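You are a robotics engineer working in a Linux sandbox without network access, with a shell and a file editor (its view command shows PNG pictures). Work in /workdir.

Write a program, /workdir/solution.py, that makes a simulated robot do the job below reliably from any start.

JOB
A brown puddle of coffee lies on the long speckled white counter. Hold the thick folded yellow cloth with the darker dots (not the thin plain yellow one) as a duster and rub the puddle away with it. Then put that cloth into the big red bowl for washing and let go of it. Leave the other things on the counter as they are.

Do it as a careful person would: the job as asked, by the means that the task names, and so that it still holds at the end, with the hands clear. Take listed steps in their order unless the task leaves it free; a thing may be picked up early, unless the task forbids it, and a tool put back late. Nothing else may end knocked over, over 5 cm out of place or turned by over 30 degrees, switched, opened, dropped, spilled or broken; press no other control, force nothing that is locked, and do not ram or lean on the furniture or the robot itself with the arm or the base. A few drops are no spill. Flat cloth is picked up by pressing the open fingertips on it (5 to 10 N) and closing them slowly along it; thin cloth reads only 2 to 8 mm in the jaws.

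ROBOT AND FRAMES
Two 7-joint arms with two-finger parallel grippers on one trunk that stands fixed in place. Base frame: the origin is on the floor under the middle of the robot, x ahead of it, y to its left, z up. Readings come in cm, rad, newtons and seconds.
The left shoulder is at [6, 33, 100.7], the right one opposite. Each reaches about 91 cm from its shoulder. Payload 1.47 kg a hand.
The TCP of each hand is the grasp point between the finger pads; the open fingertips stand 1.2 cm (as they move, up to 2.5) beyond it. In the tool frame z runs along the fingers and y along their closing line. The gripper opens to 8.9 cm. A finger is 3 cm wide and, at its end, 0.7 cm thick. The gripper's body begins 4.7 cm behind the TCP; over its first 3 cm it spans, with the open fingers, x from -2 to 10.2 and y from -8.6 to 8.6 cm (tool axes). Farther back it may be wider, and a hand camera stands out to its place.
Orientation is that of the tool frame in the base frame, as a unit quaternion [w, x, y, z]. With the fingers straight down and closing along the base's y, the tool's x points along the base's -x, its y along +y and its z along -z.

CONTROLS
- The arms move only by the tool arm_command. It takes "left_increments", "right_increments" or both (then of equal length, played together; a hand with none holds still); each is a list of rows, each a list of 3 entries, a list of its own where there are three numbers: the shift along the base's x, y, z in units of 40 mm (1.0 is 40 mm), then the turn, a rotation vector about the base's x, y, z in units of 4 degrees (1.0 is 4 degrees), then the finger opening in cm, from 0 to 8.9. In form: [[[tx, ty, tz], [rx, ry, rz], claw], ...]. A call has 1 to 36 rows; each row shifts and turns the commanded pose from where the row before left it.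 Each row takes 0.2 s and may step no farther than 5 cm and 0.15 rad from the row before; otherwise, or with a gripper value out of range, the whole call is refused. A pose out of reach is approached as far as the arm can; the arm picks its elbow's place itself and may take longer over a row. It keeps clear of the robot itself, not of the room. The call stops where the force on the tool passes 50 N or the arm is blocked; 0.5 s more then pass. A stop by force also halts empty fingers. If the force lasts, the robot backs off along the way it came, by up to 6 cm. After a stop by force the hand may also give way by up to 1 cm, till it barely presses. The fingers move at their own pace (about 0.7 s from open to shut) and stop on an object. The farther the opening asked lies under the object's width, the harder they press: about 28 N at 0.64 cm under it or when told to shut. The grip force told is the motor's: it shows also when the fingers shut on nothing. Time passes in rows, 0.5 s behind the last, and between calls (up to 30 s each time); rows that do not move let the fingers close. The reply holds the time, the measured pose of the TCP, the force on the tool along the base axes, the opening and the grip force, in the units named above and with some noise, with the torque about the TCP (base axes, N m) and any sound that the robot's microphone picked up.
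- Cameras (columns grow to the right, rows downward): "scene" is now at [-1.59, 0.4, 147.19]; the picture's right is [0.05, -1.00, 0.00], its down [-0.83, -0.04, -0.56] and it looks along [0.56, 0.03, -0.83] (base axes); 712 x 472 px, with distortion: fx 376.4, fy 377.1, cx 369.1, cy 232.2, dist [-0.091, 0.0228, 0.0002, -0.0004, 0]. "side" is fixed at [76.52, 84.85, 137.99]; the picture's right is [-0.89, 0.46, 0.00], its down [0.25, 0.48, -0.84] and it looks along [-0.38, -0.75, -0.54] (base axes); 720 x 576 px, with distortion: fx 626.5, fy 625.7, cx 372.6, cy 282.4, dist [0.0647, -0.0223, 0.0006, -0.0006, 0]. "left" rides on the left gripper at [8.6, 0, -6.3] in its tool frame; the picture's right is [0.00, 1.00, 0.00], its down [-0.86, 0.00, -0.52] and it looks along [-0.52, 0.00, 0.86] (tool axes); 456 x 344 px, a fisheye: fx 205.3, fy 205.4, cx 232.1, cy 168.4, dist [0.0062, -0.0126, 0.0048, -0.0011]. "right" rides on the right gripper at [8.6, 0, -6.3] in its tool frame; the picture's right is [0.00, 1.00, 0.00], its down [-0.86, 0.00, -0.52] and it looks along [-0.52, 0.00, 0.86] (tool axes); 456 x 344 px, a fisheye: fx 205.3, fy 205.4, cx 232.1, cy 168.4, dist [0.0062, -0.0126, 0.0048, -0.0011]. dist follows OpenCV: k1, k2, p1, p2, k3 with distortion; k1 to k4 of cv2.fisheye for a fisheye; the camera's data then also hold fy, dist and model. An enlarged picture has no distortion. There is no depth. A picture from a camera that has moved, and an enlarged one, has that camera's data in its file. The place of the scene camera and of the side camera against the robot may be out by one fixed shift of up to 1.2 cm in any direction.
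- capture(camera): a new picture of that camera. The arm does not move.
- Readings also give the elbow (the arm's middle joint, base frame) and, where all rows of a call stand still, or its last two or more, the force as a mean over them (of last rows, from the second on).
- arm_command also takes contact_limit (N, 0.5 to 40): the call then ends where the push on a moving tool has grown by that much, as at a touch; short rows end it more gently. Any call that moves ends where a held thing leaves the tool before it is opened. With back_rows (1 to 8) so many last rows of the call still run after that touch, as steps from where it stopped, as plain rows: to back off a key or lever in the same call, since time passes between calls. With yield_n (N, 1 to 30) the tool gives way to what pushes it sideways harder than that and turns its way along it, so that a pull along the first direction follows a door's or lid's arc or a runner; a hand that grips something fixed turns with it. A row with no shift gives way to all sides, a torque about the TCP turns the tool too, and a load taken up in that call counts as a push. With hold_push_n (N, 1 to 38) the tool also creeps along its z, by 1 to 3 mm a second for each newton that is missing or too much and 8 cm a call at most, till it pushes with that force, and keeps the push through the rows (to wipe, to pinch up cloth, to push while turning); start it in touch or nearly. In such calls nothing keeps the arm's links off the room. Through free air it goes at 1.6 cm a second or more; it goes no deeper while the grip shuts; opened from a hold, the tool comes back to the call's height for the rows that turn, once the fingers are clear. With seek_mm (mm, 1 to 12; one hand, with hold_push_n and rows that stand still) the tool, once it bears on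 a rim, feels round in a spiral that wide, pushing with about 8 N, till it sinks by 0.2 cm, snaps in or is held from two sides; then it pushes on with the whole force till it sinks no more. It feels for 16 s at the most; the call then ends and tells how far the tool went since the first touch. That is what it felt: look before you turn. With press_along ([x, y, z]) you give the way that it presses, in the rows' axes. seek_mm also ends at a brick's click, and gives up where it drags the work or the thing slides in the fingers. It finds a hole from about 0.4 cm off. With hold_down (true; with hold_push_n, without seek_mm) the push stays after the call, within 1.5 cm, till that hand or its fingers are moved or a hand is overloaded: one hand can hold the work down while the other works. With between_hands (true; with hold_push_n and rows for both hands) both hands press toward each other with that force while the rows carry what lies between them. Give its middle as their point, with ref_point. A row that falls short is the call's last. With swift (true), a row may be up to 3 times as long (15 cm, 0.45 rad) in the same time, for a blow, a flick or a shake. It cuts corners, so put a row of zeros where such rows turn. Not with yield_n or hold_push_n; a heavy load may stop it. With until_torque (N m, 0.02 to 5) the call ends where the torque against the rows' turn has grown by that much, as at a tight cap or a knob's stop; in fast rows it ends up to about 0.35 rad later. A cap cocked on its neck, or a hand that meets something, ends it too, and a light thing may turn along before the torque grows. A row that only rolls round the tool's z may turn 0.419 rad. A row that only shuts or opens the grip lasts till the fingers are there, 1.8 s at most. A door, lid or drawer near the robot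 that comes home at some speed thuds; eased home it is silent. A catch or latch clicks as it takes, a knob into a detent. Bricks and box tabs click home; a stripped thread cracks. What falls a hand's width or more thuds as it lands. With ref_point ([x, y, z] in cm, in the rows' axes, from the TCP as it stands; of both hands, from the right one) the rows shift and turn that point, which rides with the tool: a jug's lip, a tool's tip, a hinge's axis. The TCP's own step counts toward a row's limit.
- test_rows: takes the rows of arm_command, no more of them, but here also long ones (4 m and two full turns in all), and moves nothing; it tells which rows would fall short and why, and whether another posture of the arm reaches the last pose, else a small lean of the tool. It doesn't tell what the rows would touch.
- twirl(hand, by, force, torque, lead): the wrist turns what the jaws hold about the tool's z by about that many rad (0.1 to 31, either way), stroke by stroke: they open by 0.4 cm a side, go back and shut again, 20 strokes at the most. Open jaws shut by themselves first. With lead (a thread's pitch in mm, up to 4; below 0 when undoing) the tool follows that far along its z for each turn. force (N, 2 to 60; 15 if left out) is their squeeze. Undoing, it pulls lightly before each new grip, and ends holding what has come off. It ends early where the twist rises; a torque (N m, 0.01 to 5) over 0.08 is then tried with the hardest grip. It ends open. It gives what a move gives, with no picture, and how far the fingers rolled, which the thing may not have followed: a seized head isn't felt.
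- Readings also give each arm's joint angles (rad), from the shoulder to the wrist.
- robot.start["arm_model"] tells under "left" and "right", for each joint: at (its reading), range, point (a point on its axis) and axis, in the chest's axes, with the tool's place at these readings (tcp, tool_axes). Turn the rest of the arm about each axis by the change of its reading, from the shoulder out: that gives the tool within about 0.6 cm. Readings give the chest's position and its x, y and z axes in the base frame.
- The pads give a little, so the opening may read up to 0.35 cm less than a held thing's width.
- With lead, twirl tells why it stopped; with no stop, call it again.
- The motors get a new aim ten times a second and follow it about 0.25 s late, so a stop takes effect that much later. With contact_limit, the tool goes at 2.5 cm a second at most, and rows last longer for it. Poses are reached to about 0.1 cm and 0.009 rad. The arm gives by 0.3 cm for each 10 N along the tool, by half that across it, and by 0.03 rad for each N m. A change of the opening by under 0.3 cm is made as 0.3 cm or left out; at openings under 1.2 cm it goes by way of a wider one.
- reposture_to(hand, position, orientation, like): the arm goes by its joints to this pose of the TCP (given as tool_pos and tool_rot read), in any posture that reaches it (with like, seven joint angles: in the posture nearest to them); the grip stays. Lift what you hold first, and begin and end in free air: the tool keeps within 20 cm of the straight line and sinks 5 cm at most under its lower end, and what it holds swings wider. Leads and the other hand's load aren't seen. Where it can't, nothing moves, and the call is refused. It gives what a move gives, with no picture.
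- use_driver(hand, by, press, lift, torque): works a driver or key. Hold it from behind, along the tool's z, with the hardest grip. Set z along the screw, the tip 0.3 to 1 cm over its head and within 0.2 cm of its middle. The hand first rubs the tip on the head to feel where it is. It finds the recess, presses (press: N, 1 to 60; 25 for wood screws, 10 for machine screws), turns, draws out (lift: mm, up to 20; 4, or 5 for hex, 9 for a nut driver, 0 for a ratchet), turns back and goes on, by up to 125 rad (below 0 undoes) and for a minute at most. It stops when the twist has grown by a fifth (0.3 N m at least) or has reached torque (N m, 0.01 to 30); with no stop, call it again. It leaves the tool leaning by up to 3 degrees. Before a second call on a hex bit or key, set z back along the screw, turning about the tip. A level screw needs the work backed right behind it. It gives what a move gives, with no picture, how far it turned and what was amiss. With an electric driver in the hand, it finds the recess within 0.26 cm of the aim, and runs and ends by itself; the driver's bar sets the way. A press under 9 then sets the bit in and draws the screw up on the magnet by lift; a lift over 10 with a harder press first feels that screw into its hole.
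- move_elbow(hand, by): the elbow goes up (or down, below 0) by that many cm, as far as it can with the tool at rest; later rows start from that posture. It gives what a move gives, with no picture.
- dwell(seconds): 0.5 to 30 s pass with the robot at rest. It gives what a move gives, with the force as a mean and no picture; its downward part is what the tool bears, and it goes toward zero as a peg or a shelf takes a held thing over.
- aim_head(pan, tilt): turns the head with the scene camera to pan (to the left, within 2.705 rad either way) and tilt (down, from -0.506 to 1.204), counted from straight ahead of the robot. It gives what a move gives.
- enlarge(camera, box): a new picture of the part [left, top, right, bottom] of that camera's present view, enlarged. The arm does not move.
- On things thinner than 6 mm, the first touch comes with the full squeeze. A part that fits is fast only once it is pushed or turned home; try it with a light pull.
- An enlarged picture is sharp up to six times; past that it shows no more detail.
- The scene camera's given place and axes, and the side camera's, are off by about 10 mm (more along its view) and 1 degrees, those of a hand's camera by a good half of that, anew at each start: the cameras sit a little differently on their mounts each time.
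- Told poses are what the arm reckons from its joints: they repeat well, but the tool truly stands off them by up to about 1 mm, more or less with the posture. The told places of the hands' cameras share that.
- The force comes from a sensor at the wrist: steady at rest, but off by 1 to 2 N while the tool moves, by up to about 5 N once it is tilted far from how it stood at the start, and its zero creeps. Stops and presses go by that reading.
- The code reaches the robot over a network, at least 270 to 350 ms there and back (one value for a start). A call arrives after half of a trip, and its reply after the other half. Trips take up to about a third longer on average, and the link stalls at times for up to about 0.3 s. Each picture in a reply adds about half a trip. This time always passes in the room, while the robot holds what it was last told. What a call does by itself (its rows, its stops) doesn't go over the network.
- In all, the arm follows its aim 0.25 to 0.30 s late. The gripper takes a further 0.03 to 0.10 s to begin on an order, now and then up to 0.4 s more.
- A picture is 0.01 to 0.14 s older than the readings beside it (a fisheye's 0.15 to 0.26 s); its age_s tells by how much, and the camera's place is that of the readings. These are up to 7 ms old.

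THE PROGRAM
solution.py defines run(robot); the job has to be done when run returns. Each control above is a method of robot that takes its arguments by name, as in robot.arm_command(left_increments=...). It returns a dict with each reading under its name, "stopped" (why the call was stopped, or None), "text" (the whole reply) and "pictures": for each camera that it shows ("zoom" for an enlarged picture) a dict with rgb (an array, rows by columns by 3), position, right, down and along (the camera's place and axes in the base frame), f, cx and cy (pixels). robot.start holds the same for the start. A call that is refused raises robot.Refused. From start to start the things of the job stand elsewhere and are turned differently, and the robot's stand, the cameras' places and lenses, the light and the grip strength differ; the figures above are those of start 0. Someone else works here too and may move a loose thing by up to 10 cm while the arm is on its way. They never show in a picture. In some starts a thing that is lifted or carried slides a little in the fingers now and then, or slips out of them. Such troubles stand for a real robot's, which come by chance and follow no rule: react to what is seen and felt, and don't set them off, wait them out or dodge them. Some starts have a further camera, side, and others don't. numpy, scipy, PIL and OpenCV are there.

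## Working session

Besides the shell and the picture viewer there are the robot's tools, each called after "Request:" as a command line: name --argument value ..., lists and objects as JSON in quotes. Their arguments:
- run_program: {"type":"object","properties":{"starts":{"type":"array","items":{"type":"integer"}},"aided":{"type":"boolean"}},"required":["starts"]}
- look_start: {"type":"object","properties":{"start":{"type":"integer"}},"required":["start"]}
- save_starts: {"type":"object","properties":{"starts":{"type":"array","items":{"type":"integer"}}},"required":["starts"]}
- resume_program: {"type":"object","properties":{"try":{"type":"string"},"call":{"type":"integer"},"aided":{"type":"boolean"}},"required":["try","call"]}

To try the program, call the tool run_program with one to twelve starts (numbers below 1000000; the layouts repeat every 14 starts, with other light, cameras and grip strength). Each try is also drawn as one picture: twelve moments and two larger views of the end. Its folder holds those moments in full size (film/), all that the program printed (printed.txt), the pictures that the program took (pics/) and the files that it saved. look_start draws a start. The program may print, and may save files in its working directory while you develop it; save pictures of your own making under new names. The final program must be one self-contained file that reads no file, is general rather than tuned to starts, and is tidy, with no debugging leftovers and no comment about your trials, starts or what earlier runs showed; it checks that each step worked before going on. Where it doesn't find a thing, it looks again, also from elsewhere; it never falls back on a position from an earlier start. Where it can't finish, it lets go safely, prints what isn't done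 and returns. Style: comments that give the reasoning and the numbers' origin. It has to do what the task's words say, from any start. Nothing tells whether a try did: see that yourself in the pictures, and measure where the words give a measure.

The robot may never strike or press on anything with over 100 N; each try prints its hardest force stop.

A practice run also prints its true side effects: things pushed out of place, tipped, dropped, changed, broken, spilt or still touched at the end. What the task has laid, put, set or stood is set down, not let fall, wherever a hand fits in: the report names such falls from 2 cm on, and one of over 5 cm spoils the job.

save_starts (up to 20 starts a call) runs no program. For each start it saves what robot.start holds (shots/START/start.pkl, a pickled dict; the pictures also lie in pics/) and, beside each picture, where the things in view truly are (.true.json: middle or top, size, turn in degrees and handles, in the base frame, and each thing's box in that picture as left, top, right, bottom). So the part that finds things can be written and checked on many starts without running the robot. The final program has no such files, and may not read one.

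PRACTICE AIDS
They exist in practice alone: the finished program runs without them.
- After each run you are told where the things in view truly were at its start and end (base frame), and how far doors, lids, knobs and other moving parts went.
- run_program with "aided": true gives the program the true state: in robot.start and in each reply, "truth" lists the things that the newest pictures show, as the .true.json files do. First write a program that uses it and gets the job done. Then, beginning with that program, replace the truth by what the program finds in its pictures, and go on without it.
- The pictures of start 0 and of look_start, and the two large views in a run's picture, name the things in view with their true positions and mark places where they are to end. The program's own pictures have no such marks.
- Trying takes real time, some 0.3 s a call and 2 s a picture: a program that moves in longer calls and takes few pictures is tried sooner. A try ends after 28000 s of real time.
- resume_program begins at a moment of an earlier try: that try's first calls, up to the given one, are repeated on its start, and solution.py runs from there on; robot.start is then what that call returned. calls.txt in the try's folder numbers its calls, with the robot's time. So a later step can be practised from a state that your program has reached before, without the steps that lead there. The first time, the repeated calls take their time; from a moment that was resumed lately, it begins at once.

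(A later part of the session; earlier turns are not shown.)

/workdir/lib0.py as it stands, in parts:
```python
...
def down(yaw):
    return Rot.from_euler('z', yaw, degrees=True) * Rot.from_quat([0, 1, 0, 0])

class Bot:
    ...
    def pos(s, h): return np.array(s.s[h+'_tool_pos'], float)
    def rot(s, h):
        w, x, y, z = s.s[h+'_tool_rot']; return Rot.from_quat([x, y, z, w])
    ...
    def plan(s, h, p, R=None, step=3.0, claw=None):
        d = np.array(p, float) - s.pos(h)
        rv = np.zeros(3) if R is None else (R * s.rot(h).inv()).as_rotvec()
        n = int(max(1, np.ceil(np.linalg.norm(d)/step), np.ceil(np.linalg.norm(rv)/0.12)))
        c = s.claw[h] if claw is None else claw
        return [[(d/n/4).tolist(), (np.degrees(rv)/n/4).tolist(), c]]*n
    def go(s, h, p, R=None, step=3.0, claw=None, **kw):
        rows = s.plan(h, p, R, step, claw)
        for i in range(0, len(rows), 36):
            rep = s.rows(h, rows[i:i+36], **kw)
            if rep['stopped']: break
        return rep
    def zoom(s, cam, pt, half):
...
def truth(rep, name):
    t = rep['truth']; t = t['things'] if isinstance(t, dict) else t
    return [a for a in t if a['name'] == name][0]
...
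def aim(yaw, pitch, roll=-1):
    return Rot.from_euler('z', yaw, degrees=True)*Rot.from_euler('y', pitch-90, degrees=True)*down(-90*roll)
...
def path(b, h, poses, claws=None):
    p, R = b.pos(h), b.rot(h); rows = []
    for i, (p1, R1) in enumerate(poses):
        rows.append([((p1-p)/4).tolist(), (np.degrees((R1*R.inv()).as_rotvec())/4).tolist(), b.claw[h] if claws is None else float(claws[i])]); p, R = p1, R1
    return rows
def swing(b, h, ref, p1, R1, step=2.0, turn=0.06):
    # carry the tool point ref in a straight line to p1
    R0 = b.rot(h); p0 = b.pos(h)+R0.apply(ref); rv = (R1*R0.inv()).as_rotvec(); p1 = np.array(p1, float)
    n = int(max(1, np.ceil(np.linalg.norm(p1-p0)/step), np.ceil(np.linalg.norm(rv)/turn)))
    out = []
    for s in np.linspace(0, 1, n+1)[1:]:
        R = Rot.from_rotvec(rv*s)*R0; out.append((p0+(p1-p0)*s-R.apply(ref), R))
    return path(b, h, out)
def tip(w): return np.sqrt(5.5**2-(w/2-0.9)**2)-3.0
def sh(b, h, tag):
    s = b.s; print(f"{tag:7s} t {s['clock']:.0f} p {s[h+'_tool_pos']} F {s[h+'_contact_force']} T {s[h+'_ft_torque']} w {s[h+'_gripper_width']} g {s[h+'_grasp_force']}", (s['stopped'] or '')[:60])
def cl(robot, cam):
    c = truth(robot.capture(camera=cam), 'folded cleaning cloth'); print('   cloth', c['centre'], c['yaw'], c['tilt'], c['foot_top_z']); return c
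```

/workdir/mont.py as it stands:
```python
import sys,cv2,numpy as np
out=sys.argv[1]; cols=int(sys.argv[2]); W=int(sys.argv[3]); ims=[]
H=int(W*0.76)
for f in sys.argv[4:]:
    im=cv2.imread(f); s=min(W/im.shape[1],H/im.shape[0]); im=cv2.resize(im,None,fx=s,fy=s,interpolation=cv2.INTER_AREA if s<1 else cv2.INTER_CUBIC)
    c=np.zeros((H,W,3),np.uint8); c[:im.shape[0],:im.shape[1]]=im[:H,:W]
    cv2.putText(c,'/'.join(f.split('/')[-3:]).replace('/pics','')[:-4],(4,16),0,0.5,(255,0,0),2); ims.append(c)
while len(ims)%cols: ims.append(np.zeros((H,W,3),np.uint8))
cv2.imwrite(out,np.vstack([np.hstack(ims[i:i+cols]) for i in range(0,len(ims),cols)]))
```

Request:
run_program --starts '[0,4,13,2]' --aided true

```text
start 0: the program ran to its end; ended at 76 s after 39 calls; force stops 0; side effects: none; picture: runs/007_start0/film.png
truly, at the start (base frame, cm): folded cleaning cloth middle [52.3, -37.7, 81.0], turned 95.0 degrees; drip bowl middle [51.1, 35.8, 84.5], turned 109.0 degrees; worn toothbrush head middle [75.8, 18.0, 99.2], turned -90.0 degrees
truly, at the end (base frame, cm): folded cleaning cloth middle [51.7, -28.0, 81.0], turned 95.0 degrees; drip bowl middle [51.1, 35.8, 84.5], turned 109.0 degrees; comb middle [71.0, -41.5, 80.2], turned -92.0 degrees; bangle middle [72.0, -23.8, 80.8], turned -180.0 degrees; toothbrush middle [77.8, -34.5, 80.8], turned -88.0 degrees; folded glasses middle [74.0, -13.0, 82.1], turned -100.0 degrees; wax warmer dial middle [83.4, -52.0, 84.5], turned to -0.0 degrees (shut 0.0, open 180.0); ultraviolet steriliser start button middle [87.9, -32.5, 83.3], slid to -0.0 (shut 0.0, open 0.3); fabric plasters box middle [70.1, -1.9, 85.0], turned -89.0 degrees; wax pot middle [74.5, -63.5, 83.1],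 turned -90.0 degrees; wax pot handle middle [79.7, -63.5, 85.6], turned to -90.0 degrees (shut -90.0, open 90.0); ultrasonic cleaner start button middle [85.3, -9.5, 85.5], slid to -0.0 (shut 0.0, open 0.3); worn toothbrush head middle [75.8, 18.0, 99.2], turned -90.0 degrees; counter top right drawer middle [70.8, -58.0, 65.1], slid to 0.0 (shut 0.0, open 55.0); ultraviolet steriliser middle [94.0, -29.0, 82.3], turned -90.0 degrees; ultraviolet steriliser lid middle [95.7, -29.0, 86.3], turned to -0.0 degrees (shut 0.0, open 105.0)
truly, parts that move: wax warmer dial turns from 0 (shut) to 180 (open) degrees: -0 at the start, -0 to -0 on the way, -0 at the end; ultraviolet steriliser start button slides from 0 (shut) to 3 (open) mm: -0 at the start, -0 to -0 on the way, -0 at the end; wax pot handle turns from -90 (shut) to 90 (open) degrees: -90 at the start, -90 to -90 on the way, -90 at the end; counter top right drawer slides from 0 (shut) to 550 (open) mm: 0 at the start, 0 to 0 on the way, 0 at the end; ultrasonic cleaner start button slides from 0 (shut) to 3 (open) mm: -0 at the start, -0 to -0 on the way, -0 at the end; roller heater switch turns from -9 (shut) to 9 (open) degrees: -9 at the start, -9 to -9 on the way, -9 at the end; counter second right drawer slides from 0 (shut) to 550 (open) mm: 0 at the start, 0 to 0 on the way, 0 at the end; ultraviolet steriliser lid turns from 0 (shut) to 105 (open) degrees: -0 at the start, -0 to -0 on the way, -0 at the end
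 stopped in row 3 (right hand): the held thing left the tool;
lift5   t 18 p [52.67, -41.61, 88.28] F [0.1, -0.1, 0.1] T [0.01, 0.0, 0.01] w 0.0 g 21.0 
   cloth [52.3, -35.8, 81.0] 95.0 0 [79.9, 82.1]
VARIANT 0 20 6.4 0.7 7 0 None 8.05
touch   t 25 p [52.89, -42.21, 83.17] F [0.3, 0.1, 1.2] T [-0.05, 0.04, 0.03] w 6.4 g 0.1 stopped in row 11 (right hand): the force on the tool change
shut    t 29 p [53.02, -42.27, 83.75] F [1.6, 0.3, 7.8] T [0.25, 0.13, -0.08] w 3.6 g 25.2 
   cloth [52.2, -35.3, 81.2] 95.0 0 [79.8, 82.7]
lift2   t 31 p [52.92, -42.26, 85.42] F [0.3, 0.1, 0.4] T [-0.01, 0.02, 0.02] w 1.64 g 25.3 
lift5   t 33 p [52.74, -40.81, 88.35] F [0.1, 0.3, -0.3] T [-0.05, 0.01, 0.01] w 1.52 g 21.8 
   cloth [51.5, -33.5, 83.2] 95.0 29 [79.4, 86.9]
down    t 37 p [52.85, -41.6, 84.27] F [0.1, -0.3, 0.7] T [0.03, -0.01, 0.01] w 0.0 g 22.8 stopped in row 9 (right hand): the held thing left the tool;
   cloth [52.0, -33.6, 81.0] 95.0 0 [79.9, 82.1]
loose   t 40 p [52.86, -41.36, 83.72] F [1.4, 0.2, 3.7] T [0.01, 0.11, 0.04] w 3.2 g 1.3 
regrip  t 41 p [52.95, -41.35, 84.23] F [-2.7, -1.3, 14.1] T [0.07, 0.18, 0.02] w 0.0 g 22.1 
   cloth [52.1, -33.3, 81.0] 95.0 0 [79.9, 82.1]
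   cloth [52.1, -33.1, 81.0] 95.0 0 [79.9, 82.1]
VARIANT 0 14 8.9 1.0 7 2.1 None 8.05
touch   t 49 p [50.52, -38.3, 82.39] F [0.0, 0.2, 0.2] T [-0.03, 0.01, 0.01] w 8.88 g 0.1 stopped in row 11 (right hand): the force on the tool change
shut    t 54 p [50.74, -38.86, 84.76] F [-0.3, -2.0, 13.5] T [0.55, 0.03, 0.04] w 2.72 g 28.0 
   cloth [52.1, -31.6, 81.7] 95.0 0 [79.4, 84.0]
lift2   t 56 p [50.52, -38.65, 85.68] F [-0.1, -0.1, 0.3] T [0.02, -0.02, 0.0] w 0.0 g 22.7 stopped in row 3 (right hand): the held thing left the tool;
lift5   t 58 p [50.41, -37.22, 88.66] F [0.2, -0.2, 0.5] T [0.01, 0.02, 0.02] w 0.0 g 21.9 
   cloth [51.9, -31.0, 81.0] 95.0 0 [79.9, 82.1]
VARIANT 0 14 8.9 0.2 7 0 None 8.05
touch   t 65 p [52.24, -35.22, 82.38] F [0.2, 0.3, 1.4] T [-0.01, -0.02, 0.02] w 8.88 g 0.1 stopped in row 11 (right hand): the force on the tool change
shut    t 70 p [52.43, -35.64, 84.03] F [0.1, 0.0, 1.2] T [-0.01, 0.03, 0.01] w 2.84 g 0.7 stopped in row 12 (right hand): the held thing left the tool
   cloth [51.7, -28.6, 81.0] 95.0 0 [79.9, 82.1]
lift2   t 72 p [52.43, -35.71, 86.01] F [0.0, -0.6, 0.5] T [0.07, -0.02, -0.01] w 0.0 g 20.5 
lift5   t 73 p [52.34, -34.17, 89.01] F [-0.2, 0.0, 0.2] T [-0.02, -0.03, 0.0] w 0.0 g 20.2 
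   cloth [51.7, -28.0, 81.0] 95.0 0 [79.9, 82.1]

start 4: the program ran to its end; ended at 72 s after 39 calls; force stops 0; side effects: none; picture: runs/007_start4/film.png
truly, at the start (base frame, cm): folded cleaning cloth middle [55.1, -28.9, 81.0], turned -2.0 degrees; drip bowl middle [55.9, 30.0, 84.5], turned -89.0 degrees
truly, at the end (base frame, cm): folded cleaning cloth middle [55.1, -23.0, 81.0], turned -2.0 degrees; drip bowl middle [55.9, 30.0, 84.5], turned -89.0 degrees; bangle middle [77.0, -28.8, 80.8], turned 180.0 degrees; folded glasses middle [79.0, -18.0, 82.1], turned -100.0 degrees; fabric plasters box middle [75.1, -6.9, 85.0], turned -89.0 degrees; comb middle [76.0, -46.5, 80.2], turned -92.0 degrees; toothbrush middle [82.8, -39.6, 80.8], turned -88.0 degrees; measuring jug middle [77.4, 0.2, 85.8], turned 20.0 degrees; ultrasonic cleaner start button middle [90.3, -14.5, 85.5], slid to -0.0 (shut 0.0, open 0.3); ultraviolet steriliser start button middle [92.9, -37.5, 83.3], slid to -0.0 (shut 0.0, open 0.3); counter top middle drawer middle [75.9, -2.0, 65.1], slid to 0.0 (shut 0.0, open 55.0)
truly, parts that move: ultrasonic cleaner start button slides from 0 (shut) to 3 (open) mm: -0 at the start, -0 to -0 on the way, -0 at the end; ultraviolet steriliser start button slides from 0 (shut) to 3 (open) mm: -0 at the start, -0 to -0 on the way, -0 at the end; wax warmer dial turns from 0 (shut) to 180 (open) degrees: -0 at the start, -0 to -0 on the way, -0 at the end; counter top right drawer slides from 0 (shut) to 550 (open) mm: 0 at the start, 0 to 0 on the way, 0 at the end; counter top middle drawer slides from 0 (shut) to 550 (open) mm: 0 at the start, 0 to 0 on the way, 0 at the end; wax pot handle turns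 from -90 (shut) to 90 (open) degrees: -90 at the start, -90 to -90 on the way, -90 at the end
6.0 stopped in row 1 (right hand): the held thing left the tool;
lift5   t 17 p [54.96, -33.34, 87.36] F [0.2, -0.3, -0.4] T [0.06, 0.03, 0.0] w 0.0 g 15.6 
   cloth [55.2, -26.6, 81.0] -2.0 0 [79.9, 82.1]
VARIANT 0 20 6.4 0.7 7 0 None 8.4
touch   t 23 p [55.02, -33.43, 83.17] F [-0.2, -0.1, 0.4] T [0.02, 0.02, -0.01] w 6.4 g 0.1 stopped in row 11 (right hand): the force on the tool change
shut    t 27 p [55.16, -33.47, 83.79] F [1.6, -1.3, 7.7] T [0.37, 0.18, -0.03] w 3.56 g 20.3 
   cloth [55.3, -26.0, 81.2] -2.0 0 [79.9, 82.4]
lift2   t 29 p [54.97, -33.54, 85.35] F [0.1, -0.2, -0.4] T [0.04, 0.01, 0.0] w 0.0 g 17.1 stopped in row 3 (right hand): the held thing left the tool;
lift5   t 31 p [54.99, -32.08, 88.39] F [-0.2, -0.1, -0.2] T [0.03, -0.02, -0.01] w 0.0 g 16.9 
   cloth [55.2, -25.2, 81.0] -2.0 0 [79.9, 82.1]
VARIANT 0 14 8.9 1.0 7 2.1 None 8.4
touch   t 38 p [52.99, -30.44, 82.38] F [-0.2, 0.3, 0.6] T [0.0, 0.0, 0.0] w 8.88 g 0.1 stopped in row 11 (right hand): the force on the tool change
shut    t 44 p [53.12, -30.83, 84.24] F [0.5, -0.9, 9.5] T [0.45, 0.02, -0.01] w 3.44 g 21.2 
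   cloth [55.3, -23.7, 81.4] -2.0 0 [79.7, 83.1]
lift2   t 45 p [52.95, -30.79, 85.03] F [0.1, 0.0, -0.1] T [0.01, 0.02, 0.0] w 0.0 g 16.4 stopped in row 3 (right hand): the held thing left the tool;
lift5   t 47 p [52.94, -29.33, 88.04] F [0.1, -0.2, -0.1] T [0.04, 0.01, 0.0] w 0.0 g 15.9 
   cloth [55.3, -23.3, 81.0] -2.0 0 [79.9, 82.1]
VARIANT 0 14 8.9 1.0 7 0 -10 8.4
touch   t 54 p [55.14, -28.74, 82.41] F [0.1, 0.0, 0.5] T [0.02, -0.02, 0.01] w 8.88 g 0.1 stopped in row 11 (right hand): the force on the tool change
shut    t 58 p [55.4, -28.48, 84.94] F [-0.7, 0.7, 9.8] T [0.26, -0.07, 0.0] w 4.56 g 19.2 
   cloth [55.3, -23.6, 82.3] -2.0 30 [78.9, 85.6]
lift2   t 60 p [55.14, -28.61, 86.68] F [-0.9, -0.4, 3.7] T [0.04, -0.03, 0.03] w 2.52 g 18.2 
lift5   t 62 p [55.22, -27.12, 89.49] F [0.0, -0.1, -0.4] T [0.0, 0.0, 0.01] w 1.96 g 20.9 
   cloth [55.2, -22.7, 83.6] -2.0 19 [79.0, 88.2]
down    t 65 p [55.17, -27.49, 87.66] F [0.1, 0.0, 0.5] T [0.02, 0.02, -0.01] w 1.96 g 20.9 stopped in row 6 (right hand): the force on the tool changed
   cloth [55.1, -23.0, 83.1] -2.0 0 [79.9, 86.4]
loose   t 68 p [55.16, -27.63, 86.64] F [-0.1, 0.0, -0.2] T [-0.01, -0.02, 0.01] w 3.2 g 0.0 
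regrip  t 69 p [55.17, -27.66, 86.64] F [0.0, 0.0, 0.1] T [0.0, 0.0, 0.01] w 0.0 g 16.7 
   cloth [55.1, -23.0, 81.0] -2.0 0 [79.9, 82.1]
   cloth [55.1, -23.0, 81.0] -2.0 0 [79.9, 82.1]

start 13: the program ran to its end; ended at 76 s after 39 calls; force stops 2, the hardest at 50 N; side effects: none; picture: runs/007_start13/film.png
truly, at the start (base frame, cm): folded cleaning cloth middle [48.7, -32.5, 81.0], turned -6.0 degrees; drip bowl middle [54.0, 18.0, 84.5], turned 180.0 degrees; worn toothbrush head middle [75.8, 8.0, 99.2], turned -90.0 degrees
truly, at the end (base frame, cm): folded cleaning cloth middle [57.5, -33.3, 81.0], turned -6.0 degrees; drip bowl middle [54.0, 18.0, 84.5], turned 180.0 degrees; bangle middle [72.0, -33.8, 80.8], turned 180.0 degrees; folded glasses middle [74.0, -23.0, 82.1], turned -100.0 degrees; fabric plasters box middle [70.1, -11.9, 85.0], turned -89.0 degrees; comb middle [71.0, -51.5, 80.2], turned -92.0 degrees; toothbrush middle [77.8, -44.6, 80.8], turned -88.0 degrees; measuring jug middle [72.4, -4.8, 85.8], turned 20.0 degrees; ultrasonic cleaner start button middle [85.3, -19.5, 85.5], slid to -0.0 (shut 0.0, open 0.3); ultraviolet steriliser start button middle [87.9, -42.5, 83.3], slid to -0.0 (shut 0.0, open 0.3); counter top middle drawer middle [70.9, -7.0, 65.1], slid to 0.0 (shut 0.0, open 55.0); worn toothbrush head middle [75.8, 8.0, 99.2], turned -90.0 degrees
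truly, parts that move: ultrasonic cleaner start button slides from 0 (shut) to 3 (open) mm: -0 at the start, -0 to -0 on the way, -0 at the end; ultraviolet steriliser start button slides from 0 (shut) to 3 (open) mm: -0 at the start, -0 to -0 on the way, -0 at the end; counter top middle drawer slides from 0 (shut) to 550 (open) mm: 0 at the start, 0 to 0 on the way, 0 at the end; wax warmer dial turns from 0 (shut) to 180 (open) degrees: -0 at the start, -0 to -0 on the way, -0 at the end
3] T [0.06, 0.05, 0.01] w 0.0 g 21.3 
   cloth [50.6, -32.7, 81.0] -6.0 0 [79.9, 82.1]
VARIANT -90 27 5.5 0.5 7 0 None 8.05
touch   t 27 p [43.47, -32.05, 83.43] F [1.2, -0.6, 1.2] T [0.06, 0.07, 0.01] w 5.51 g 0.0 stopped in row 10 (right hand): the force on the tool change
shut    t 31 p [43.95, -32.01, 83.97] F [-0.5, -1.5, 16.6] T [-0.02, -0.05, 0.0] w 0.63 g 10.4 
   cloth [52.3, -32.8, 81.0] -6.0 0 [79.9, 82.1]
lift2   t 33 p [43.6, -32.04, 84.99] F [0.8, -0.4, -0.2] T [0.06, 0.1, 0.02] w 0.0 g 22.2 stopped in row 3 (right hand): the held thing left the tool;
lift5   t 35 p [45.06, -32.19, 87.99] F [0.8, -0.2, 0.0] T [0.02, 0.1, 0.0] w 0.0 g 22.5 
   cloth [52.2, -32.9, 81.0] -6.0 0 [79.9, 82.1]
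VARIANT -90 14 8.9 1.0 7 0 0 8.05
touch   t 42 p [47.2, -32.37, 82.41] F [0.1, -0.6, 1.3] T [0.07, 0.1, 0.03] w 8.88 g 0.0 stopped in row 11 (right hand): the force on the tool change
shut    t 46 p [47.66, -32.19, 84.97] F [-0.1, 1.2, 6.2] T [0.03, -0.28, 0.01] w 3.29 g 13.3 stopped in row 12 (right hand): the force on the tool passed
   cloth [53.6, -32.7, 81.9] -6.0 24 [79.1, 84.8]
lift2   t 49 p [47.54, -32.28, 86.92] F [0.2, -0.4, 3.5] T [-0.1, -0.1, -0.01] w 1.81 g 26.5 
lift5   t 50 p [48.89, -32.42, 89.79] F [0.2, 0.0, -0.2] T [0.0, 0.04, -0.01] w 1.7 g 24.9 
   cloth [54.6, -33.2, 84.6] -6.0 30 [79.9, 89.3]
down    t 54 p [48.47, -32.37, 87.08] F [0.0, 0.2, 0.8] T [0.02, -0.01, 0.01] w 1.66 g 23.4 stopped in row 8 (right hand): the force on the tool changed
   cloth [55.1, -33.0, 82.6] -6.0 0 [78.4, 86.8]
loose   t 56 p [48.5, -32.41, 86.11] F [-0.2, -0.4, 0.3] T [0.05, -0.02, 0.01] w 3.26 g 0.1 
regrip  t 58 p [48.51, -32.4, 86.01] F [-0.3, -0.4, 0.2] T [0.04, -0.04, 0.0] w 0.0 g 19.8 
   cloth [54.4, -32.9, 81.0] -6.0 0 [79.9, 82.1]
   cloth [54.4, -32.9, 81.0] -6.0 0 [79.9, 82.1]
VARIANT -90 14 8.9 1.0 7 0 25 8.05
touch   t 66 p [49.4, -32.29, 82.37] F [-0.4, -0.5, 1.2] T [0.08, 0.07, 0.02] w 8.88 g 0.3 stopped in row 11 (right hand): the force on the tool change
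shut    t 69 p [49.47, -32.4, 84.0] F [-0.2, -1.0, 5.1] T [-0.07, 0.03, 0.01] w 1.26 g 2.7 stopped in row 15 (right hand): the force on the tool passed
   cloth [57.7, -33.4, 81.0] -6.0 0 [79.9, 82.2]
lift2   t 71 p [49.33, -32.36, 85.16] F [0.8, 0.1, 0.1] T [-0.03, 0.1, -0.01] w 0.0 g 22.6 stopped in row 3 (right hand): the held thing left the tool;
lift5   t 73 p [50.78, -32.49, 88.19] F [0.5, -0.1, 0.1] T [0.01, 0.08, 0.0] w 0.0 g 22.8 
   cloth [57.5, -33.3, 81.0] -6.0 0 [79.9, 82.1]

start 2: the program ran to its end; ended at 44 s after 18 calls; force stops 0; side effects: folded cloth is still touched; picture: runs/007_start2/film.png
truly, at the start (base frame, cm): folded cleaning cloth middle [54.8, -23.3, 81.0], turned 117.0 degrees; drip bowl middle [51.0, 29.1, 84.5], turned -5.0 degrees
truly, at the end (base frame, cm): folded cleaning cloth middle [56.1, -14.4, 81.0], turned 101.0 degrees; drip bowl middle [51.0, 29.1, 84.5], turned -5.0 degrees; folded glasses middle [74.0, -13.0, 82.1], turned -100.0 degrees; bangle middle [72.0, -23.8, 80.8], turned 180.0 degrees; fabric plasters box middle [70.1, -1.9, 85.0], turned -89.0 degrees; measuring jug middle [72.5, 5.2, 85.8], turned 20.0 degrees; toothbrush middle [77.8, -34.6, 80.8], turned -88.0 degrees; counter top middle drawer middle [70.9, 3.0, 65.1], slid to 0.0 (shut 0.0, open 55.0); comb middle [71.0, -41.5, 80.2], turned -92.0 degrees; ultrasonic cleaner start button middle [85.3, -9.5, 85.5], slid to -0.0 (shut 0.0, open 0.3); electric toothbrush button middle [74.3, 18.0, 89.0], slid to -0.0 (shut 0.0, open 0.3); ultrasonic cleaner middle [92.2, -5.0, 84.4], turned -90.0 degrees; electric toothbrush middle [76.0, 18.0, 87.8], turned -90.0 degrees; ultraviolet steriliser middle [93.9,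 -29.0, 82.3], turned -90.0 degrees; ultrasonic cleaner lid middle [94.8, -5.0, 89.3], turned to -0.0 degrees (shut 0.0, open 105.0); worn toothbrush head middle [75.8, 18.0, 99.2], turned -90.0 degrees
truly, parts that move: ultrasonic cleaner start button slides from 0 (shut) to 3 (open) mm: -0 at the start, -0 to -0 on the way, -0 at the end; wax warmer dial turns from 0 (shut) to 180 (open) degrees: -0 at the start, -0 to -0 on the way, -0 at the end; ultraviolet steriliser lid turns from 0 (shut) to 105 (open) degrees: -0 at the start, -0 to -0 on the way, -0 at the end; counter top middle drawer slides from 0 (shut) to 550 (open) mm: 0 at the start, 0 to 0 on the way, 0 at the end; ultrasonic cleaner lid turns from 0 (shut) to 105 (open) degrees: -0 at the start, -0 to -0 on the way, -0 at the end; counter top right drawer slides from 0 (shut) to 550 (open) mm: 0 at the start, 0 to 0 on the way, 0 at the end; electric toothbrush button slides from 0 (shut) to 3 (open) mm: -0 at the start, -0 to -0 on the way, -0 at the end
wipe    t 19 p [54.85, -15.59, 83.2] F [0.0, 2.0, 6.6] T [0.13, 0.06, 0.0] w 8.96 g 1.5 
wipe    t 27 p [54.94, -15.57, 83.19] F [0.0, 2.1, 8.0] T [0.2, -0.01, 0.01] w 8.96 g 0.9 
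wipe    t 35 p [54.87, -15.54, 83.2] F [0.2, 2.0, 6.9] T [0.18, -0.01, -0.01] w 8.96 g 1.3 
wipe    t 43 p [54.88, -15.51, 83.21] F [0.1, 2.1, 7.6] T [0.08, 0.03, -0.01] w 8.96 g 1.3
```

```bash
cd /workdir; for r in runs/007*; do echo $r; cut -c1-150 $r/printed.txt; done
```

```text
runs/007_start0
VARIANT 0 14 8.9 1.0 7 0 None 8.05
touch   t 7 p [52.76, -42.65, 82.36] F [-0.1, 0.6, 0.7] T [-0.04, 0.02, 0.0] w 8.88 g 0.0 stopped in row 11 (right hand): the force on the tool change
shut    t 14 p [53.02, -43.3, 84.62] F [2.2, -2.4, 11.7] T [0.41, 0.34, 0.02] w 2.81 g 28.0 
   cloth [52.3, -36.2, 81.6] 95.0 0 [79.4, 83.7]
lift2   t 16 p [52.8, -43.07, 85.3] F [-0.1, 0.0, 0.1] T [-0.01, -0.02, -0.01] w 0.0 g 21.2 stopped in row 3 (right hand): the held thing left the too
lift5   t 18 p [52.67, -41.61, 88.28] F [0.1, -0.1, 0.1] T [0.01, 0.0, 0.01] w 0.0 g 21.0 
   cloth [52.3, -35.8, 81.0] 95.0 0 [79.9, 82.1]
VARIANT 0 20 6.4 0.7 7 0 None 8.05
touch   t 25 p [52.89, -42.21, 83.17] F [0.3, 0.1, 1.2] T [-0.05, 0.04, 0.03] w 6.4 g 0.1 stopped in row 11 (right hand): the force on the tool change
shut    t 29 p [53.02, -42.27, 83.75] F [1.6, 0.3, 7.8] T [0.25, 0.13, -0.08] w 3.6 g 25.2 
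   cloth [52.2, -35.3, 81.2] 95.0 0 [79.8, 82.7]
lift2   t 31 p [52.92, -42.26, 85.42] F [0.3, 0.1, 0.4] T [-0.01, 0.02, 0.02] w 1.64 g 25.3 
lift5   t 33 p [52.74, -40.81, 88.35] F [0.1, 0.3, -0.3] T [-0.05, 0.01, 0.01] w 1.52 g 21.8 
   cloth [51.5, -33.5, 83.2] 95.0 29 [79.4, 86.9]
down    t 37 p [52.85, -41.6, 84.27] F [0.1, -0.3, 0.7] T [0.03, -0.01, 0.01] w 0.0 g 22.8 stopped in row 9 (right hand): the held thing left the tool
   cloth [52.0, -33.6, 81.0] 95.0 0 [79.9, 82.1]
loose   t 40 p [52.86, -41.36, 83.72] F [1.4, 0.2, 3.7] T [0.01, 0.11, 0.04] w 3.2 g 1.3 
regrip  t 41 p [52.95, -41.35, 84.23] F [-2.7, -1.3, 14.1] T [0.07, 0.18, 0.02] w 0.0 g 22.1 
   cloth [52.1, -33.3, 81.0] 95.0 0 [79.9, 82.1]
   cloth [52.1, -33.1, 81.0] 95.0 0 [79.9, 82.1]
VARIANT 0 14 8.9 1.0 7 2.1 None 8.05
touch   t 49 p [50.52, -38.3, 82.39] F [0.0, 0.2, 0.2] T [-0.03, 0.01, 0.01] w 8.88 g 0.1 stopped in row 11 (right hand): the force on the tool change
shut    t 54 p [50.74, -38.86, 84.76] F [-0.3, -2.0, 13.5] T [0.55, 0.03, 0.04] w 2.72 g 28.0 
   cloth [52.1, -31.6, 81.7] 95.0 0 [79.4, 84.0]
lift2   t 56 p [50.52, -38.65, 85.68] F [-0.1, -0.1, 0.3] T [0.02, -0.02, 0.0] w 0.0 g 22.7 stopped in row 3 (right hand): the held thing left the too
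lift5   t 58 p [50.41, -37.22, 88.66] F [0.2, -0.2, 0.5] T [0.01, 0.02, 0.02] w 0.0 g 21.9 
   cloth [51.9, -31.0, 81.0] 95.0 0 [79.9, 82.1]
VARIANT 0 14 8.9 0.2 7 0 None 8.05
touch   t 65 p [52.24, -35.22, 82.38] F [0.2, 0.3, 1.4] T [-0.01, -0.02, 0.02] w 8.88 g 0.1 stopped in row 11 (right hand): the force on the tool chan
shut    t 70 p [52.43, -35.64, 84.03] F [0.1, 0.0, 1.2] T [-0.01, 0.03, 0.01] w 2.84 g 0.7 stopped in row 12 (right hand): the held thing left the too
   cloth [51.7, -28.6, 81.0] 95.0 0 [79.9, 82.1]
lift2   t 72 p [52.43, -35.71, 86.01] F [0.0, -0.6, 0.5] T [0.07, -0.02, -0.01] w 0.0 g 20.5 
lift5   t 73 p [52.34, -34.17, 89.01] F [-0.2, 0.0, 0.2] T [-0.02, -0.03, 0.0] w 0.0 g 20.2 
   cloth [51.7, -28.0, 81.0] 95.0 0 [79.9, 82.1]
runs/007_start13
VARIANT -90 14 8.9 1.0 4 0 None 8.05
touch   t 10 p [43.66, -32.05, 82.09] F [-0.3, -0.3, 0.8] T [0.03, -0.05, 0.0] w 8.88 g 0.2 stopped in row 12 (right hand): the force on the tool chan
shut    t 16 p [43.29, -31.94, 84.79] F [0.1, 0.6, 7.3] T [-0.21, -0.19, 0.03] w 2.77 g 27.3 
   cloth [50.2, -32.6, 81.7] -6.0 19 [79.3, 84.2]
lift2   t 18 p [43.1, -31.96, 86.42] F [0.2, -0.7, -0.1] T [0.1, 0.03, 0.02] w 0.0 g 20.5 stopped in row 3 (right hand): the held thing left the tool;
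lift5   t 20 p [44.53, -32.11, 89.47] F [0.4, -0.4, -0.3] T [0.06, 0.05, 0.01] w 0.0 g 21.3 
   cloth [50.6, -32.7, 81.0] -6.0 0 [79.9, 82.1]
VARIANT -90 27 5.5 0.5 7 0 None 8.05
touch   t 27 p [43.47, -32.05, 83.43] F [1.2, -0.6, 1.2] T [0.06, 0.07, 0.01] w 5.51 g 0.0 stopped in row 10 (right hand): the force on the tool chang
shut    t 31 p [43.95, -32.01, 83.97] F [-0.5, -1.5, 16.6] T [-0.02, -0.05, 0.0] w 0.63 g 10.4 
   cloth [52.3, -32.8, 81.0] -6.0 0 [79.9, 82.1]
lift2   t 33 p [43.6, -32.04, 84.99] F [0.8, -0.4, -0.2] T [0.06, 0.1, 0.02] w 0.0 g 22.2 stopped in row 3 (right hand): the held thing left the tool;
lift5   t 35 p [45.06, -32.19, 87.99] F [0.8, -0.2, 0.0] T [0.02, 0.1, 0.0] w 0.0 g 22.5 
   cloth [52.2, -32.9, 81.0] -6.0 0 [79.9, 82.1]
VARIANT -90 14 8.9 1.0 7 0 0 8.05
touch   t 42 p [47.2, -32.37, 82.41] F [0.1, -0.6, 1.3] T [0.07, 0.1, 0.03] w 8.88 g 0.0 stopped in row 11 (right hand): the force on the tool change
shut    t 46 p [47.66, -32.19, 84.97] F [-0.1, 1.2, 6.2] T [0.03, -0.28, 0.01] w 3.29 g 13.3 stopped in row 12 (right hand): the force on the tool pas
   cloth [53.6, -32.7, 81.9] -6.0 24 [79.1, 84.8]
lift2   t 49 p [47.54, -32.28, 86.92] F [0.2, -0.4, 3.5] T [-0.1, -0.1, -0.01] w 1.81 g 26.5 
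lift5   t 50 p [48.89, -32.42, 89.79] F [0.2, 0.0, -0.2] T [0.0, 0.04, -0.01] w 1.7 g 24.9 
   cloth [54.6, -33.2, 84.6] -6.0 30 [79.9, 89.3]
down    t 54 p [48.47, -32.37, 87.08] F [0.0, 0.2, 0.8] T [0.02, -0.01, 0.01] w 1.66 g 23.4 stopped in row 8 (right hand): the force on the tool chang
   cloth [55.1, -33.0, 82.6] -6.0 0 [78.4, 86.8]
loose   t 56 p [48.5, -32.41, 86.11] F [-0.2, -0.4, 0.3] T [0.05, -0.02, 0.01] w 3.26 g 0.1 
regrip  t 58 p [48.51, -32.4, 86.01] F [-0.3, -0.4, 0.2] T [0.04, -0.04, 0.0] w 0.0 g 19.8 
   cloth [54.4, -32.9, 81.0] -6.0 0 [79.9, 82.1]
   cloth [54.4, -32.9, 81.0] -6.0 0 [79.9, 82.1]
VARIANT -90 14 8.9 1.0 7 0 25 8.05
touch   t 66 p [49.4, -32.29, 82.37] F [-0.4, -0.5, 1.2] T [0.08, 0.07, 0.02] w 8.88 g 0.3 stopped in row 11 (right hand): the force on the tool chang
shut    t 69 p [49.47, -32.4, 84.0] F [-0.2, -1.0, 5.1] T [-0.07, 0.03, 0.01] w 1.26 g 2.7 stopped in row 15 (right hand): the force on the tool passe
   cloth [57.7, -33.4, 81.0] -6.0 0 [79.9, 82.2]
lift2   t 71 p [49.33, -32.36, 85.16] F [0.8, 0.1, 0.1] T [-0.03, 0.1, -0.01] w 0.0 g 22.6 stopped in row 3 (right hand): the held thing left the tool
lift5   t 73 p [50.78, -32.49, 88.19] F [0.5, -0.1, 0.1] T [0.01, 0.08, 0.0] w 0.0 g 22.8 
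   cloth [57.5, -33.3, 81.0] -6.0 0 [79.9, 82.1]
runs/007_start2
wipe    t 19 p [54.85, -15.59, 83.2] F [0.0, 2.0, 6.6] T [0.13, 0.06, 0.0] w 8.96 g 1.5 
wipe    t 27 p [54.94, -15.57, 83.19] F [0.0, 2.1, 8.0] T [0.2, -0.01, 0.01] w 8.96 g 0.9 
wipe    t 35 p [54.87, -15.54, 83.2] F [0.2, 2.0, 6.9] T [0.18, -0.01, -0.01] w 8.96 g 1.3 
wipe    t 43 p [54.88, -15.51, 83.21] F [0.1, 2.1, 7.6] T [0.08, 0.03, -0.01] w 8.96 g 1.3 
runs/007_start4
VARIANT 0 14 8.9 1.0 7 0 None 8.4
touch   t 8 p [54.98, -34.24, 82.39] F [0.1, 0.5, 1.2] T [-0.03, 0.04, -0.01] w 8.88 g 0.4 stopped in row 10 (right hand): the force on the tool chang
shut    t 14 p [55.17, -34.75, 84.64] F [0.4, 0.0, 8.3] T [0.33, 0.11, 0.01] w 3.08 g 16.6 
   cloth [55.3, -27.4, 81.6] -2.0 0 [79.9, 83.4]
lift2   t 15 p [54.92, -34.76, 84.35] F [1.0, 0.1, 2.4] T [0.01, -0.01, 0.0] w 0.0 g 16.0 stopped in row 1 (right hand): the held thing left the tool;
lift5   t 17 p [54.96, -33.34, 87.36] F [0.2, -0.3, -0.4] T [0.06, 0.03, 0.0] w 0.0 g 15.6 
   cloth [55.2, -26.6, 81.0] -2.0 0 [79.9, 82.1]
VARIANT 0 20 6.4 0.7 7 0 None 8.4
touch   t 23 p [55.02, -33.43, 83.17] F [-0.2, -0.1, 0.4] T [0.02, 0.02, -0.01] w 6.4 g 0.1 stopped in row 11 (right hand): the force on the tool chan
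shut    t 27 p [55.16, -33.47, 83.79] F [1.6, -1.3, 7.7] T [0.37, 0.18, -0.03] w 3.56 g 20.3 
   cloth [55.3, -26.0, 81.2] -2.0 0 [79.9, 82.4]
lift2   t 29 p [54.97, -33.54, 85.35] F [0.1, -0.2, -0.4] T [0.04, 0.01, 0.0] w 0.0 g 17.1 stopped in row 3 (right hand): the held thing left the tool
lift5   t 31 p [54.99, -32.08, 88.39] F [-0.2, -0.1, -0.2] T [0.03, -0.02, -0.01] w 0.0 g 16.9 
   cloth [55.2, -25.2, 81.0] -2.0 0 [79.9, 82.1]
VARIANT 0 14 8.9 1.0 7 2.1 None 8.4
touch   t 38 p [52.99, -30.44, 82.38] F [-0.2, 0.3, 0.6] T [0.0, 0.0, 0.0] w 8.88 g 0.1 stopped in row 11 (right hand): the force on the tool change
shut    t 44 p [53.12, -30.83, 84.24] F [0.5, -0.9, 9.5] T [0.45, 0.02, -0.01] w 3.44 g 21.2 
   cloth [55.3, -23.7, 81.4] -2.0 0 [79.7, 83.1]
lift2   t 45 p [52.95, -30.79, 85.03] F [0.1, 0.0, -0.1] T [0.01, 0.02, 0.0] w 0.0 g 16.4 stopped in row 3 (right hand): the held thing left the tool;
lift5   t 47 p [52.94, -29.33, 88.04] F [0.1, -0.2, -0.1] T [0.04, 0.01, 0.0] w 0.0 g 15.9 
   cloth [55.3, -23.3, 81.0] -2.0 0 [79.9, 82.1]
VARIANT 0 14 8.9 1.0 7 0 -10 8.4
touch   t 54 p [55.14, -28.74, 82.41] F [0.1, 0.0, 0.5] T [0.02, -0.02, 0.01] w 8.88 g 0.1 stopped in row 11 (right hand): the force on the tool chang
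shut    t 58 p [55.4, -28.48, 84.94] F [-0.7, 0.7, 9.8] T [0.26, -0.07, 0.0] w 4.56 g 19.2 
   cloth [55.3, -23.6, 82.3] -2.0 30 [78.9, 85.6]
lift2   t 60 p [55.14, -28.61, 86.68] F [-0.9, -0.4, 3.7] T [0.04, -0.03, 0.03] w 2.52 g 18.2 
lift5   t 62 p [55.22, -27.12, 89.49] F [0.0, -0.1, -0.4] T [0.0, 0.0, 0.01] w 1.96 g 20.9 
   cloth [55.2, -22.7, 83.6] -2.0 19 [79.0, 88.2]
down    t 65 p [55.17, -27.49, 87.66] F [0.1, 0.0, 0.5] T [0.02, 0.02, -0.01] w 1.96 g 20.9 stopped in row 6 (right hand): the force on the tool chang
   cloth [55.1, -23.0, 83.1] -2.0 0 [79.9, 86.4]
loose   t 68 p [55.16, -27.63, 86.64] F [-0.1, 0.0, -0.2] T [-0.01, -0.02, 0.01] w 3.2 g 0.0 
regrip  t 69 p [55.17, -27.66, 86.64] F [0.0, 0.0, 0.1] T [0.0, 0.0, 0.01] w 0.0 g 16.7 
   cloth [55.1, -23.0, 81.0] -2.0 0 [79.9, 82.1]
   cloth [55.1, -23.0, 81.0] -2.0 0 [79.9, 82.1]
```

```bash
cd /workdir; python3 mont.py v/a.png 3 520 runs/007_start2/pics/*zoom.png
```

```text
(no output)
```

View /workdir/v/a.png

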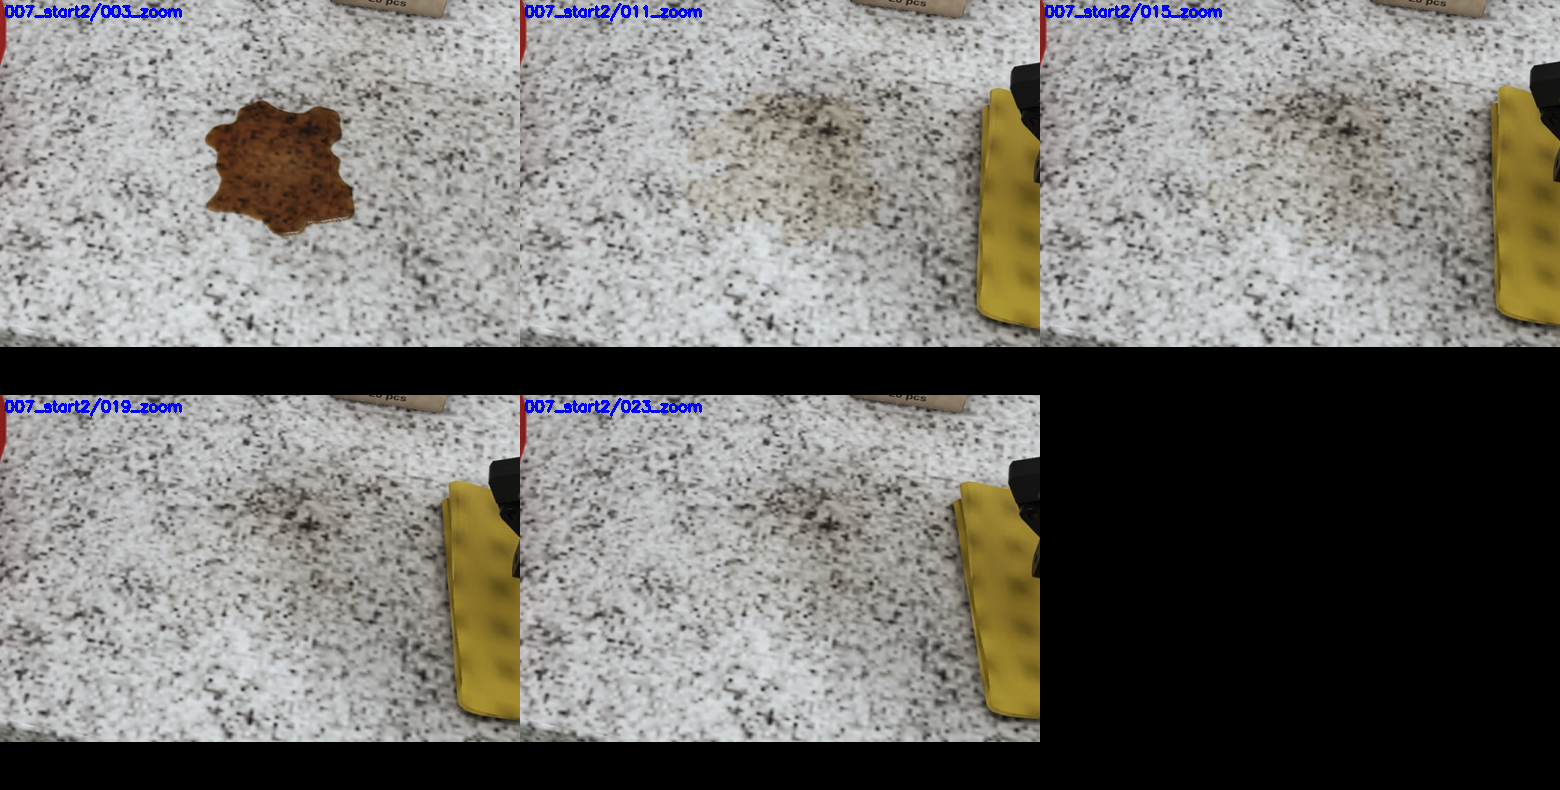

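```bash
cd /workdir; cat >> lib0.py <<'EOF'
def keys(b, h, frames, step=0.6, turn=0.05):
    # frames: (lower fingertip, pitch, opening); the first is the present one
    poses, claws = [], []
    for (p0, a0, w0), (p1, a1, w1) in zip(frames, frames[1:]):
        p0, p1 = np.array(p0, float), np.array(p1, float)
        n = int(max(1, np.ceil(np.linalg.norm(p1-p0)/step), np.ceil(abs(np.radians(a1-a0))/turn), np.ceil(abs(w1-w0)/0.8)))
        for s in np.linspace(0, 1, n+1)[1:]:
            R = aim(0, a0+(a1-a0)*s); w = w0+(w1-w0)*s
            poses.append((p0+(p1-p0)*s-R.apply([0, w/2, tip(w)]), R)); claws.append(w)
    return path(b, h, poses, claws)
def low(b, h):
    w = b.s[h+'_gripper_width']; return b.pos(h)+b.rot(h).apply([0, w/2, tip(w)])
EOF
cat > e7.py <<'EOF'
def run(robot):
    b = Bot(robot); h = 'right'
    c = truth(robot.start, 'folded cleaning cloth'); B = np.array(truth(robot.start, 'drip bowl')['centre'])
    EDGE, PY, P, OV = {-37.7: (41, 3, 30, 3.0), -28.9: (46, -2, 30, 3.5), -32.5: (41, -7, 35, 3.0), -40.6: (36, -2, 30, 2.5)}[c['centre'][1]]
    yaw = (c['yaw']+45) % 90-45
    half = 8.05 if abs((yaw-c['yaw']+90) % 180-90) < 45 else 8.4
    x, y, _ = c['centre']
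    b.go(h, [x, y, 95], down(yaw), step=4)
    b.go(h, [x, y, 84.5], step=4)
    b.go(h, [x, y, 80], step=0.3, contact_limit=3)
    rows = b.plan(h, [EDGE+half-OV, PY-15, b.pos(h)[2]], down(0), step=1.2)
    b.rows(h, [[Z, Z, 8.9]]*3+rows, hold_push_n=7); sh(b, h, 'slid')
    b.go(h, [EDGE+8, PY-15, 100], step=4)
    c = cl(robot, 'right')
    b.go(h, [52, -45, 108], down(0), step=4)
    h = 'left'; x, y, _ = c['centre']; W = 7.0
    b.go(h, [36, 0, 105], aim(0, 90), claw=W, step=4)
    R = aim(0, P); off = R.apply([0, W/2, tip(W)])
    for p, Rr in [([EDGE-8, -10, 97], aim(0, 50)), (np.array([EDGE-7, y, 77.3])-off, R)]:
        print(robot.test_rows(left_increments=b.plan(h, p, Rr))['text'])
        b.go(h, p, Rr); print(b.s['left_joint angles'], b.s['left_elbow'])
    robot.capture(camera='left')
    b.go(h, np.array([EDGE-2, y, 77.3])-off, step=1.0); sh(b, h, 'near')
    b.go(h, np.array([EDGE+1.5, y, 77.3])-off, step=0.3, contact_limit=3); sh(b, h, 'in'); print('edge', low(b, h))
    robot.capture(camera='left')
    t = low(b, h); e = t[0]
    b.rows(h, keys(b, h, [(t, P, W), ([e-0.4, y, 77.6], P, W), ([e-0.4, y, 81.0], P, 4.6), ([e+0.8, y, 81.4], P, 3.2)])); sh(b, h, 'under')
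    cl(robot, 'left'); b.zoom('side', b.pos(h), 12)
    b.rows(h, keys(b, h, [([e+0.8, y, 81.4], P, 3.2), ([e+0.8, y, 81.5], P, 2.0)])+[[Z, Z, 0]]*2); sh(b, h, 'shut')
    cl(robot, 'left'); b.zoom('side', b.pos(h), 12)
    ref = [0, 0, 4.5]; p = b.pos(h)+b.rot(h).apply(ref); print('hinge', p)
    b.rows(h, swing(b, h, ref, [EDGE+8, y, 82.3], aim(0, 60), step=0.8)); sh(b, h, 'tilted')
    b.go(h, b.pos(h)-[0, 0, 4], step=0.3, contact_limit=3); sh(b, h, 'touch')
    cl(robot, 'left'); b.zoom('side', b.pos(h), 12)
    r = [[[0, 0.375, 0], Z, 0]]*12; l = [[[0, -0.375, 0], Z, 0]]*12
    b.rows(h, [[Z, Z, 0]]*2+r+l, hold_push_n=6, press_along=[0, 0, -1]); sh(b, h, 'wipe')
    b.zoom('side', [EDGE+14, PY, 80], 10)
    for k in range(2):
        b.rows(h, r+l, hold_push_n=6, press_along=[0, 0, -1]); sh(b, h, 'wipe')
    cl(robot, 'left'); b.zoom('side', [EDGE+14, PY, 80], 10)
    b.go(h, b.pos(h)+[4, 0, 18], step=2); sh(b, h, 'lifted')
    cl(robot, 'right'); b.zoom('side', b.pos(h)-[0, 0, 6], 14)
    b.go(h, [B[0]-5, B[1], 105], step=3); sh(b, h, 'over')
    cl(robot, 'left')
    b.go(h, [B[0]-5, B[1], 87], step=0.5, contact_limit=6); sh(b, h, 'in')
    cl(robot, 'left'); b.zoom('side', B, 16)
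    b.rows(h, [[Z, Z, 4]]*3); b.go(h, b.pos(h)+[-4, 0, 12], step=1.5)
    cl(robot, 'left'); b.zoom('side', B, 16)
EOF
cat lib0.py e7.py > solution.py
```

```text
(no output)
```

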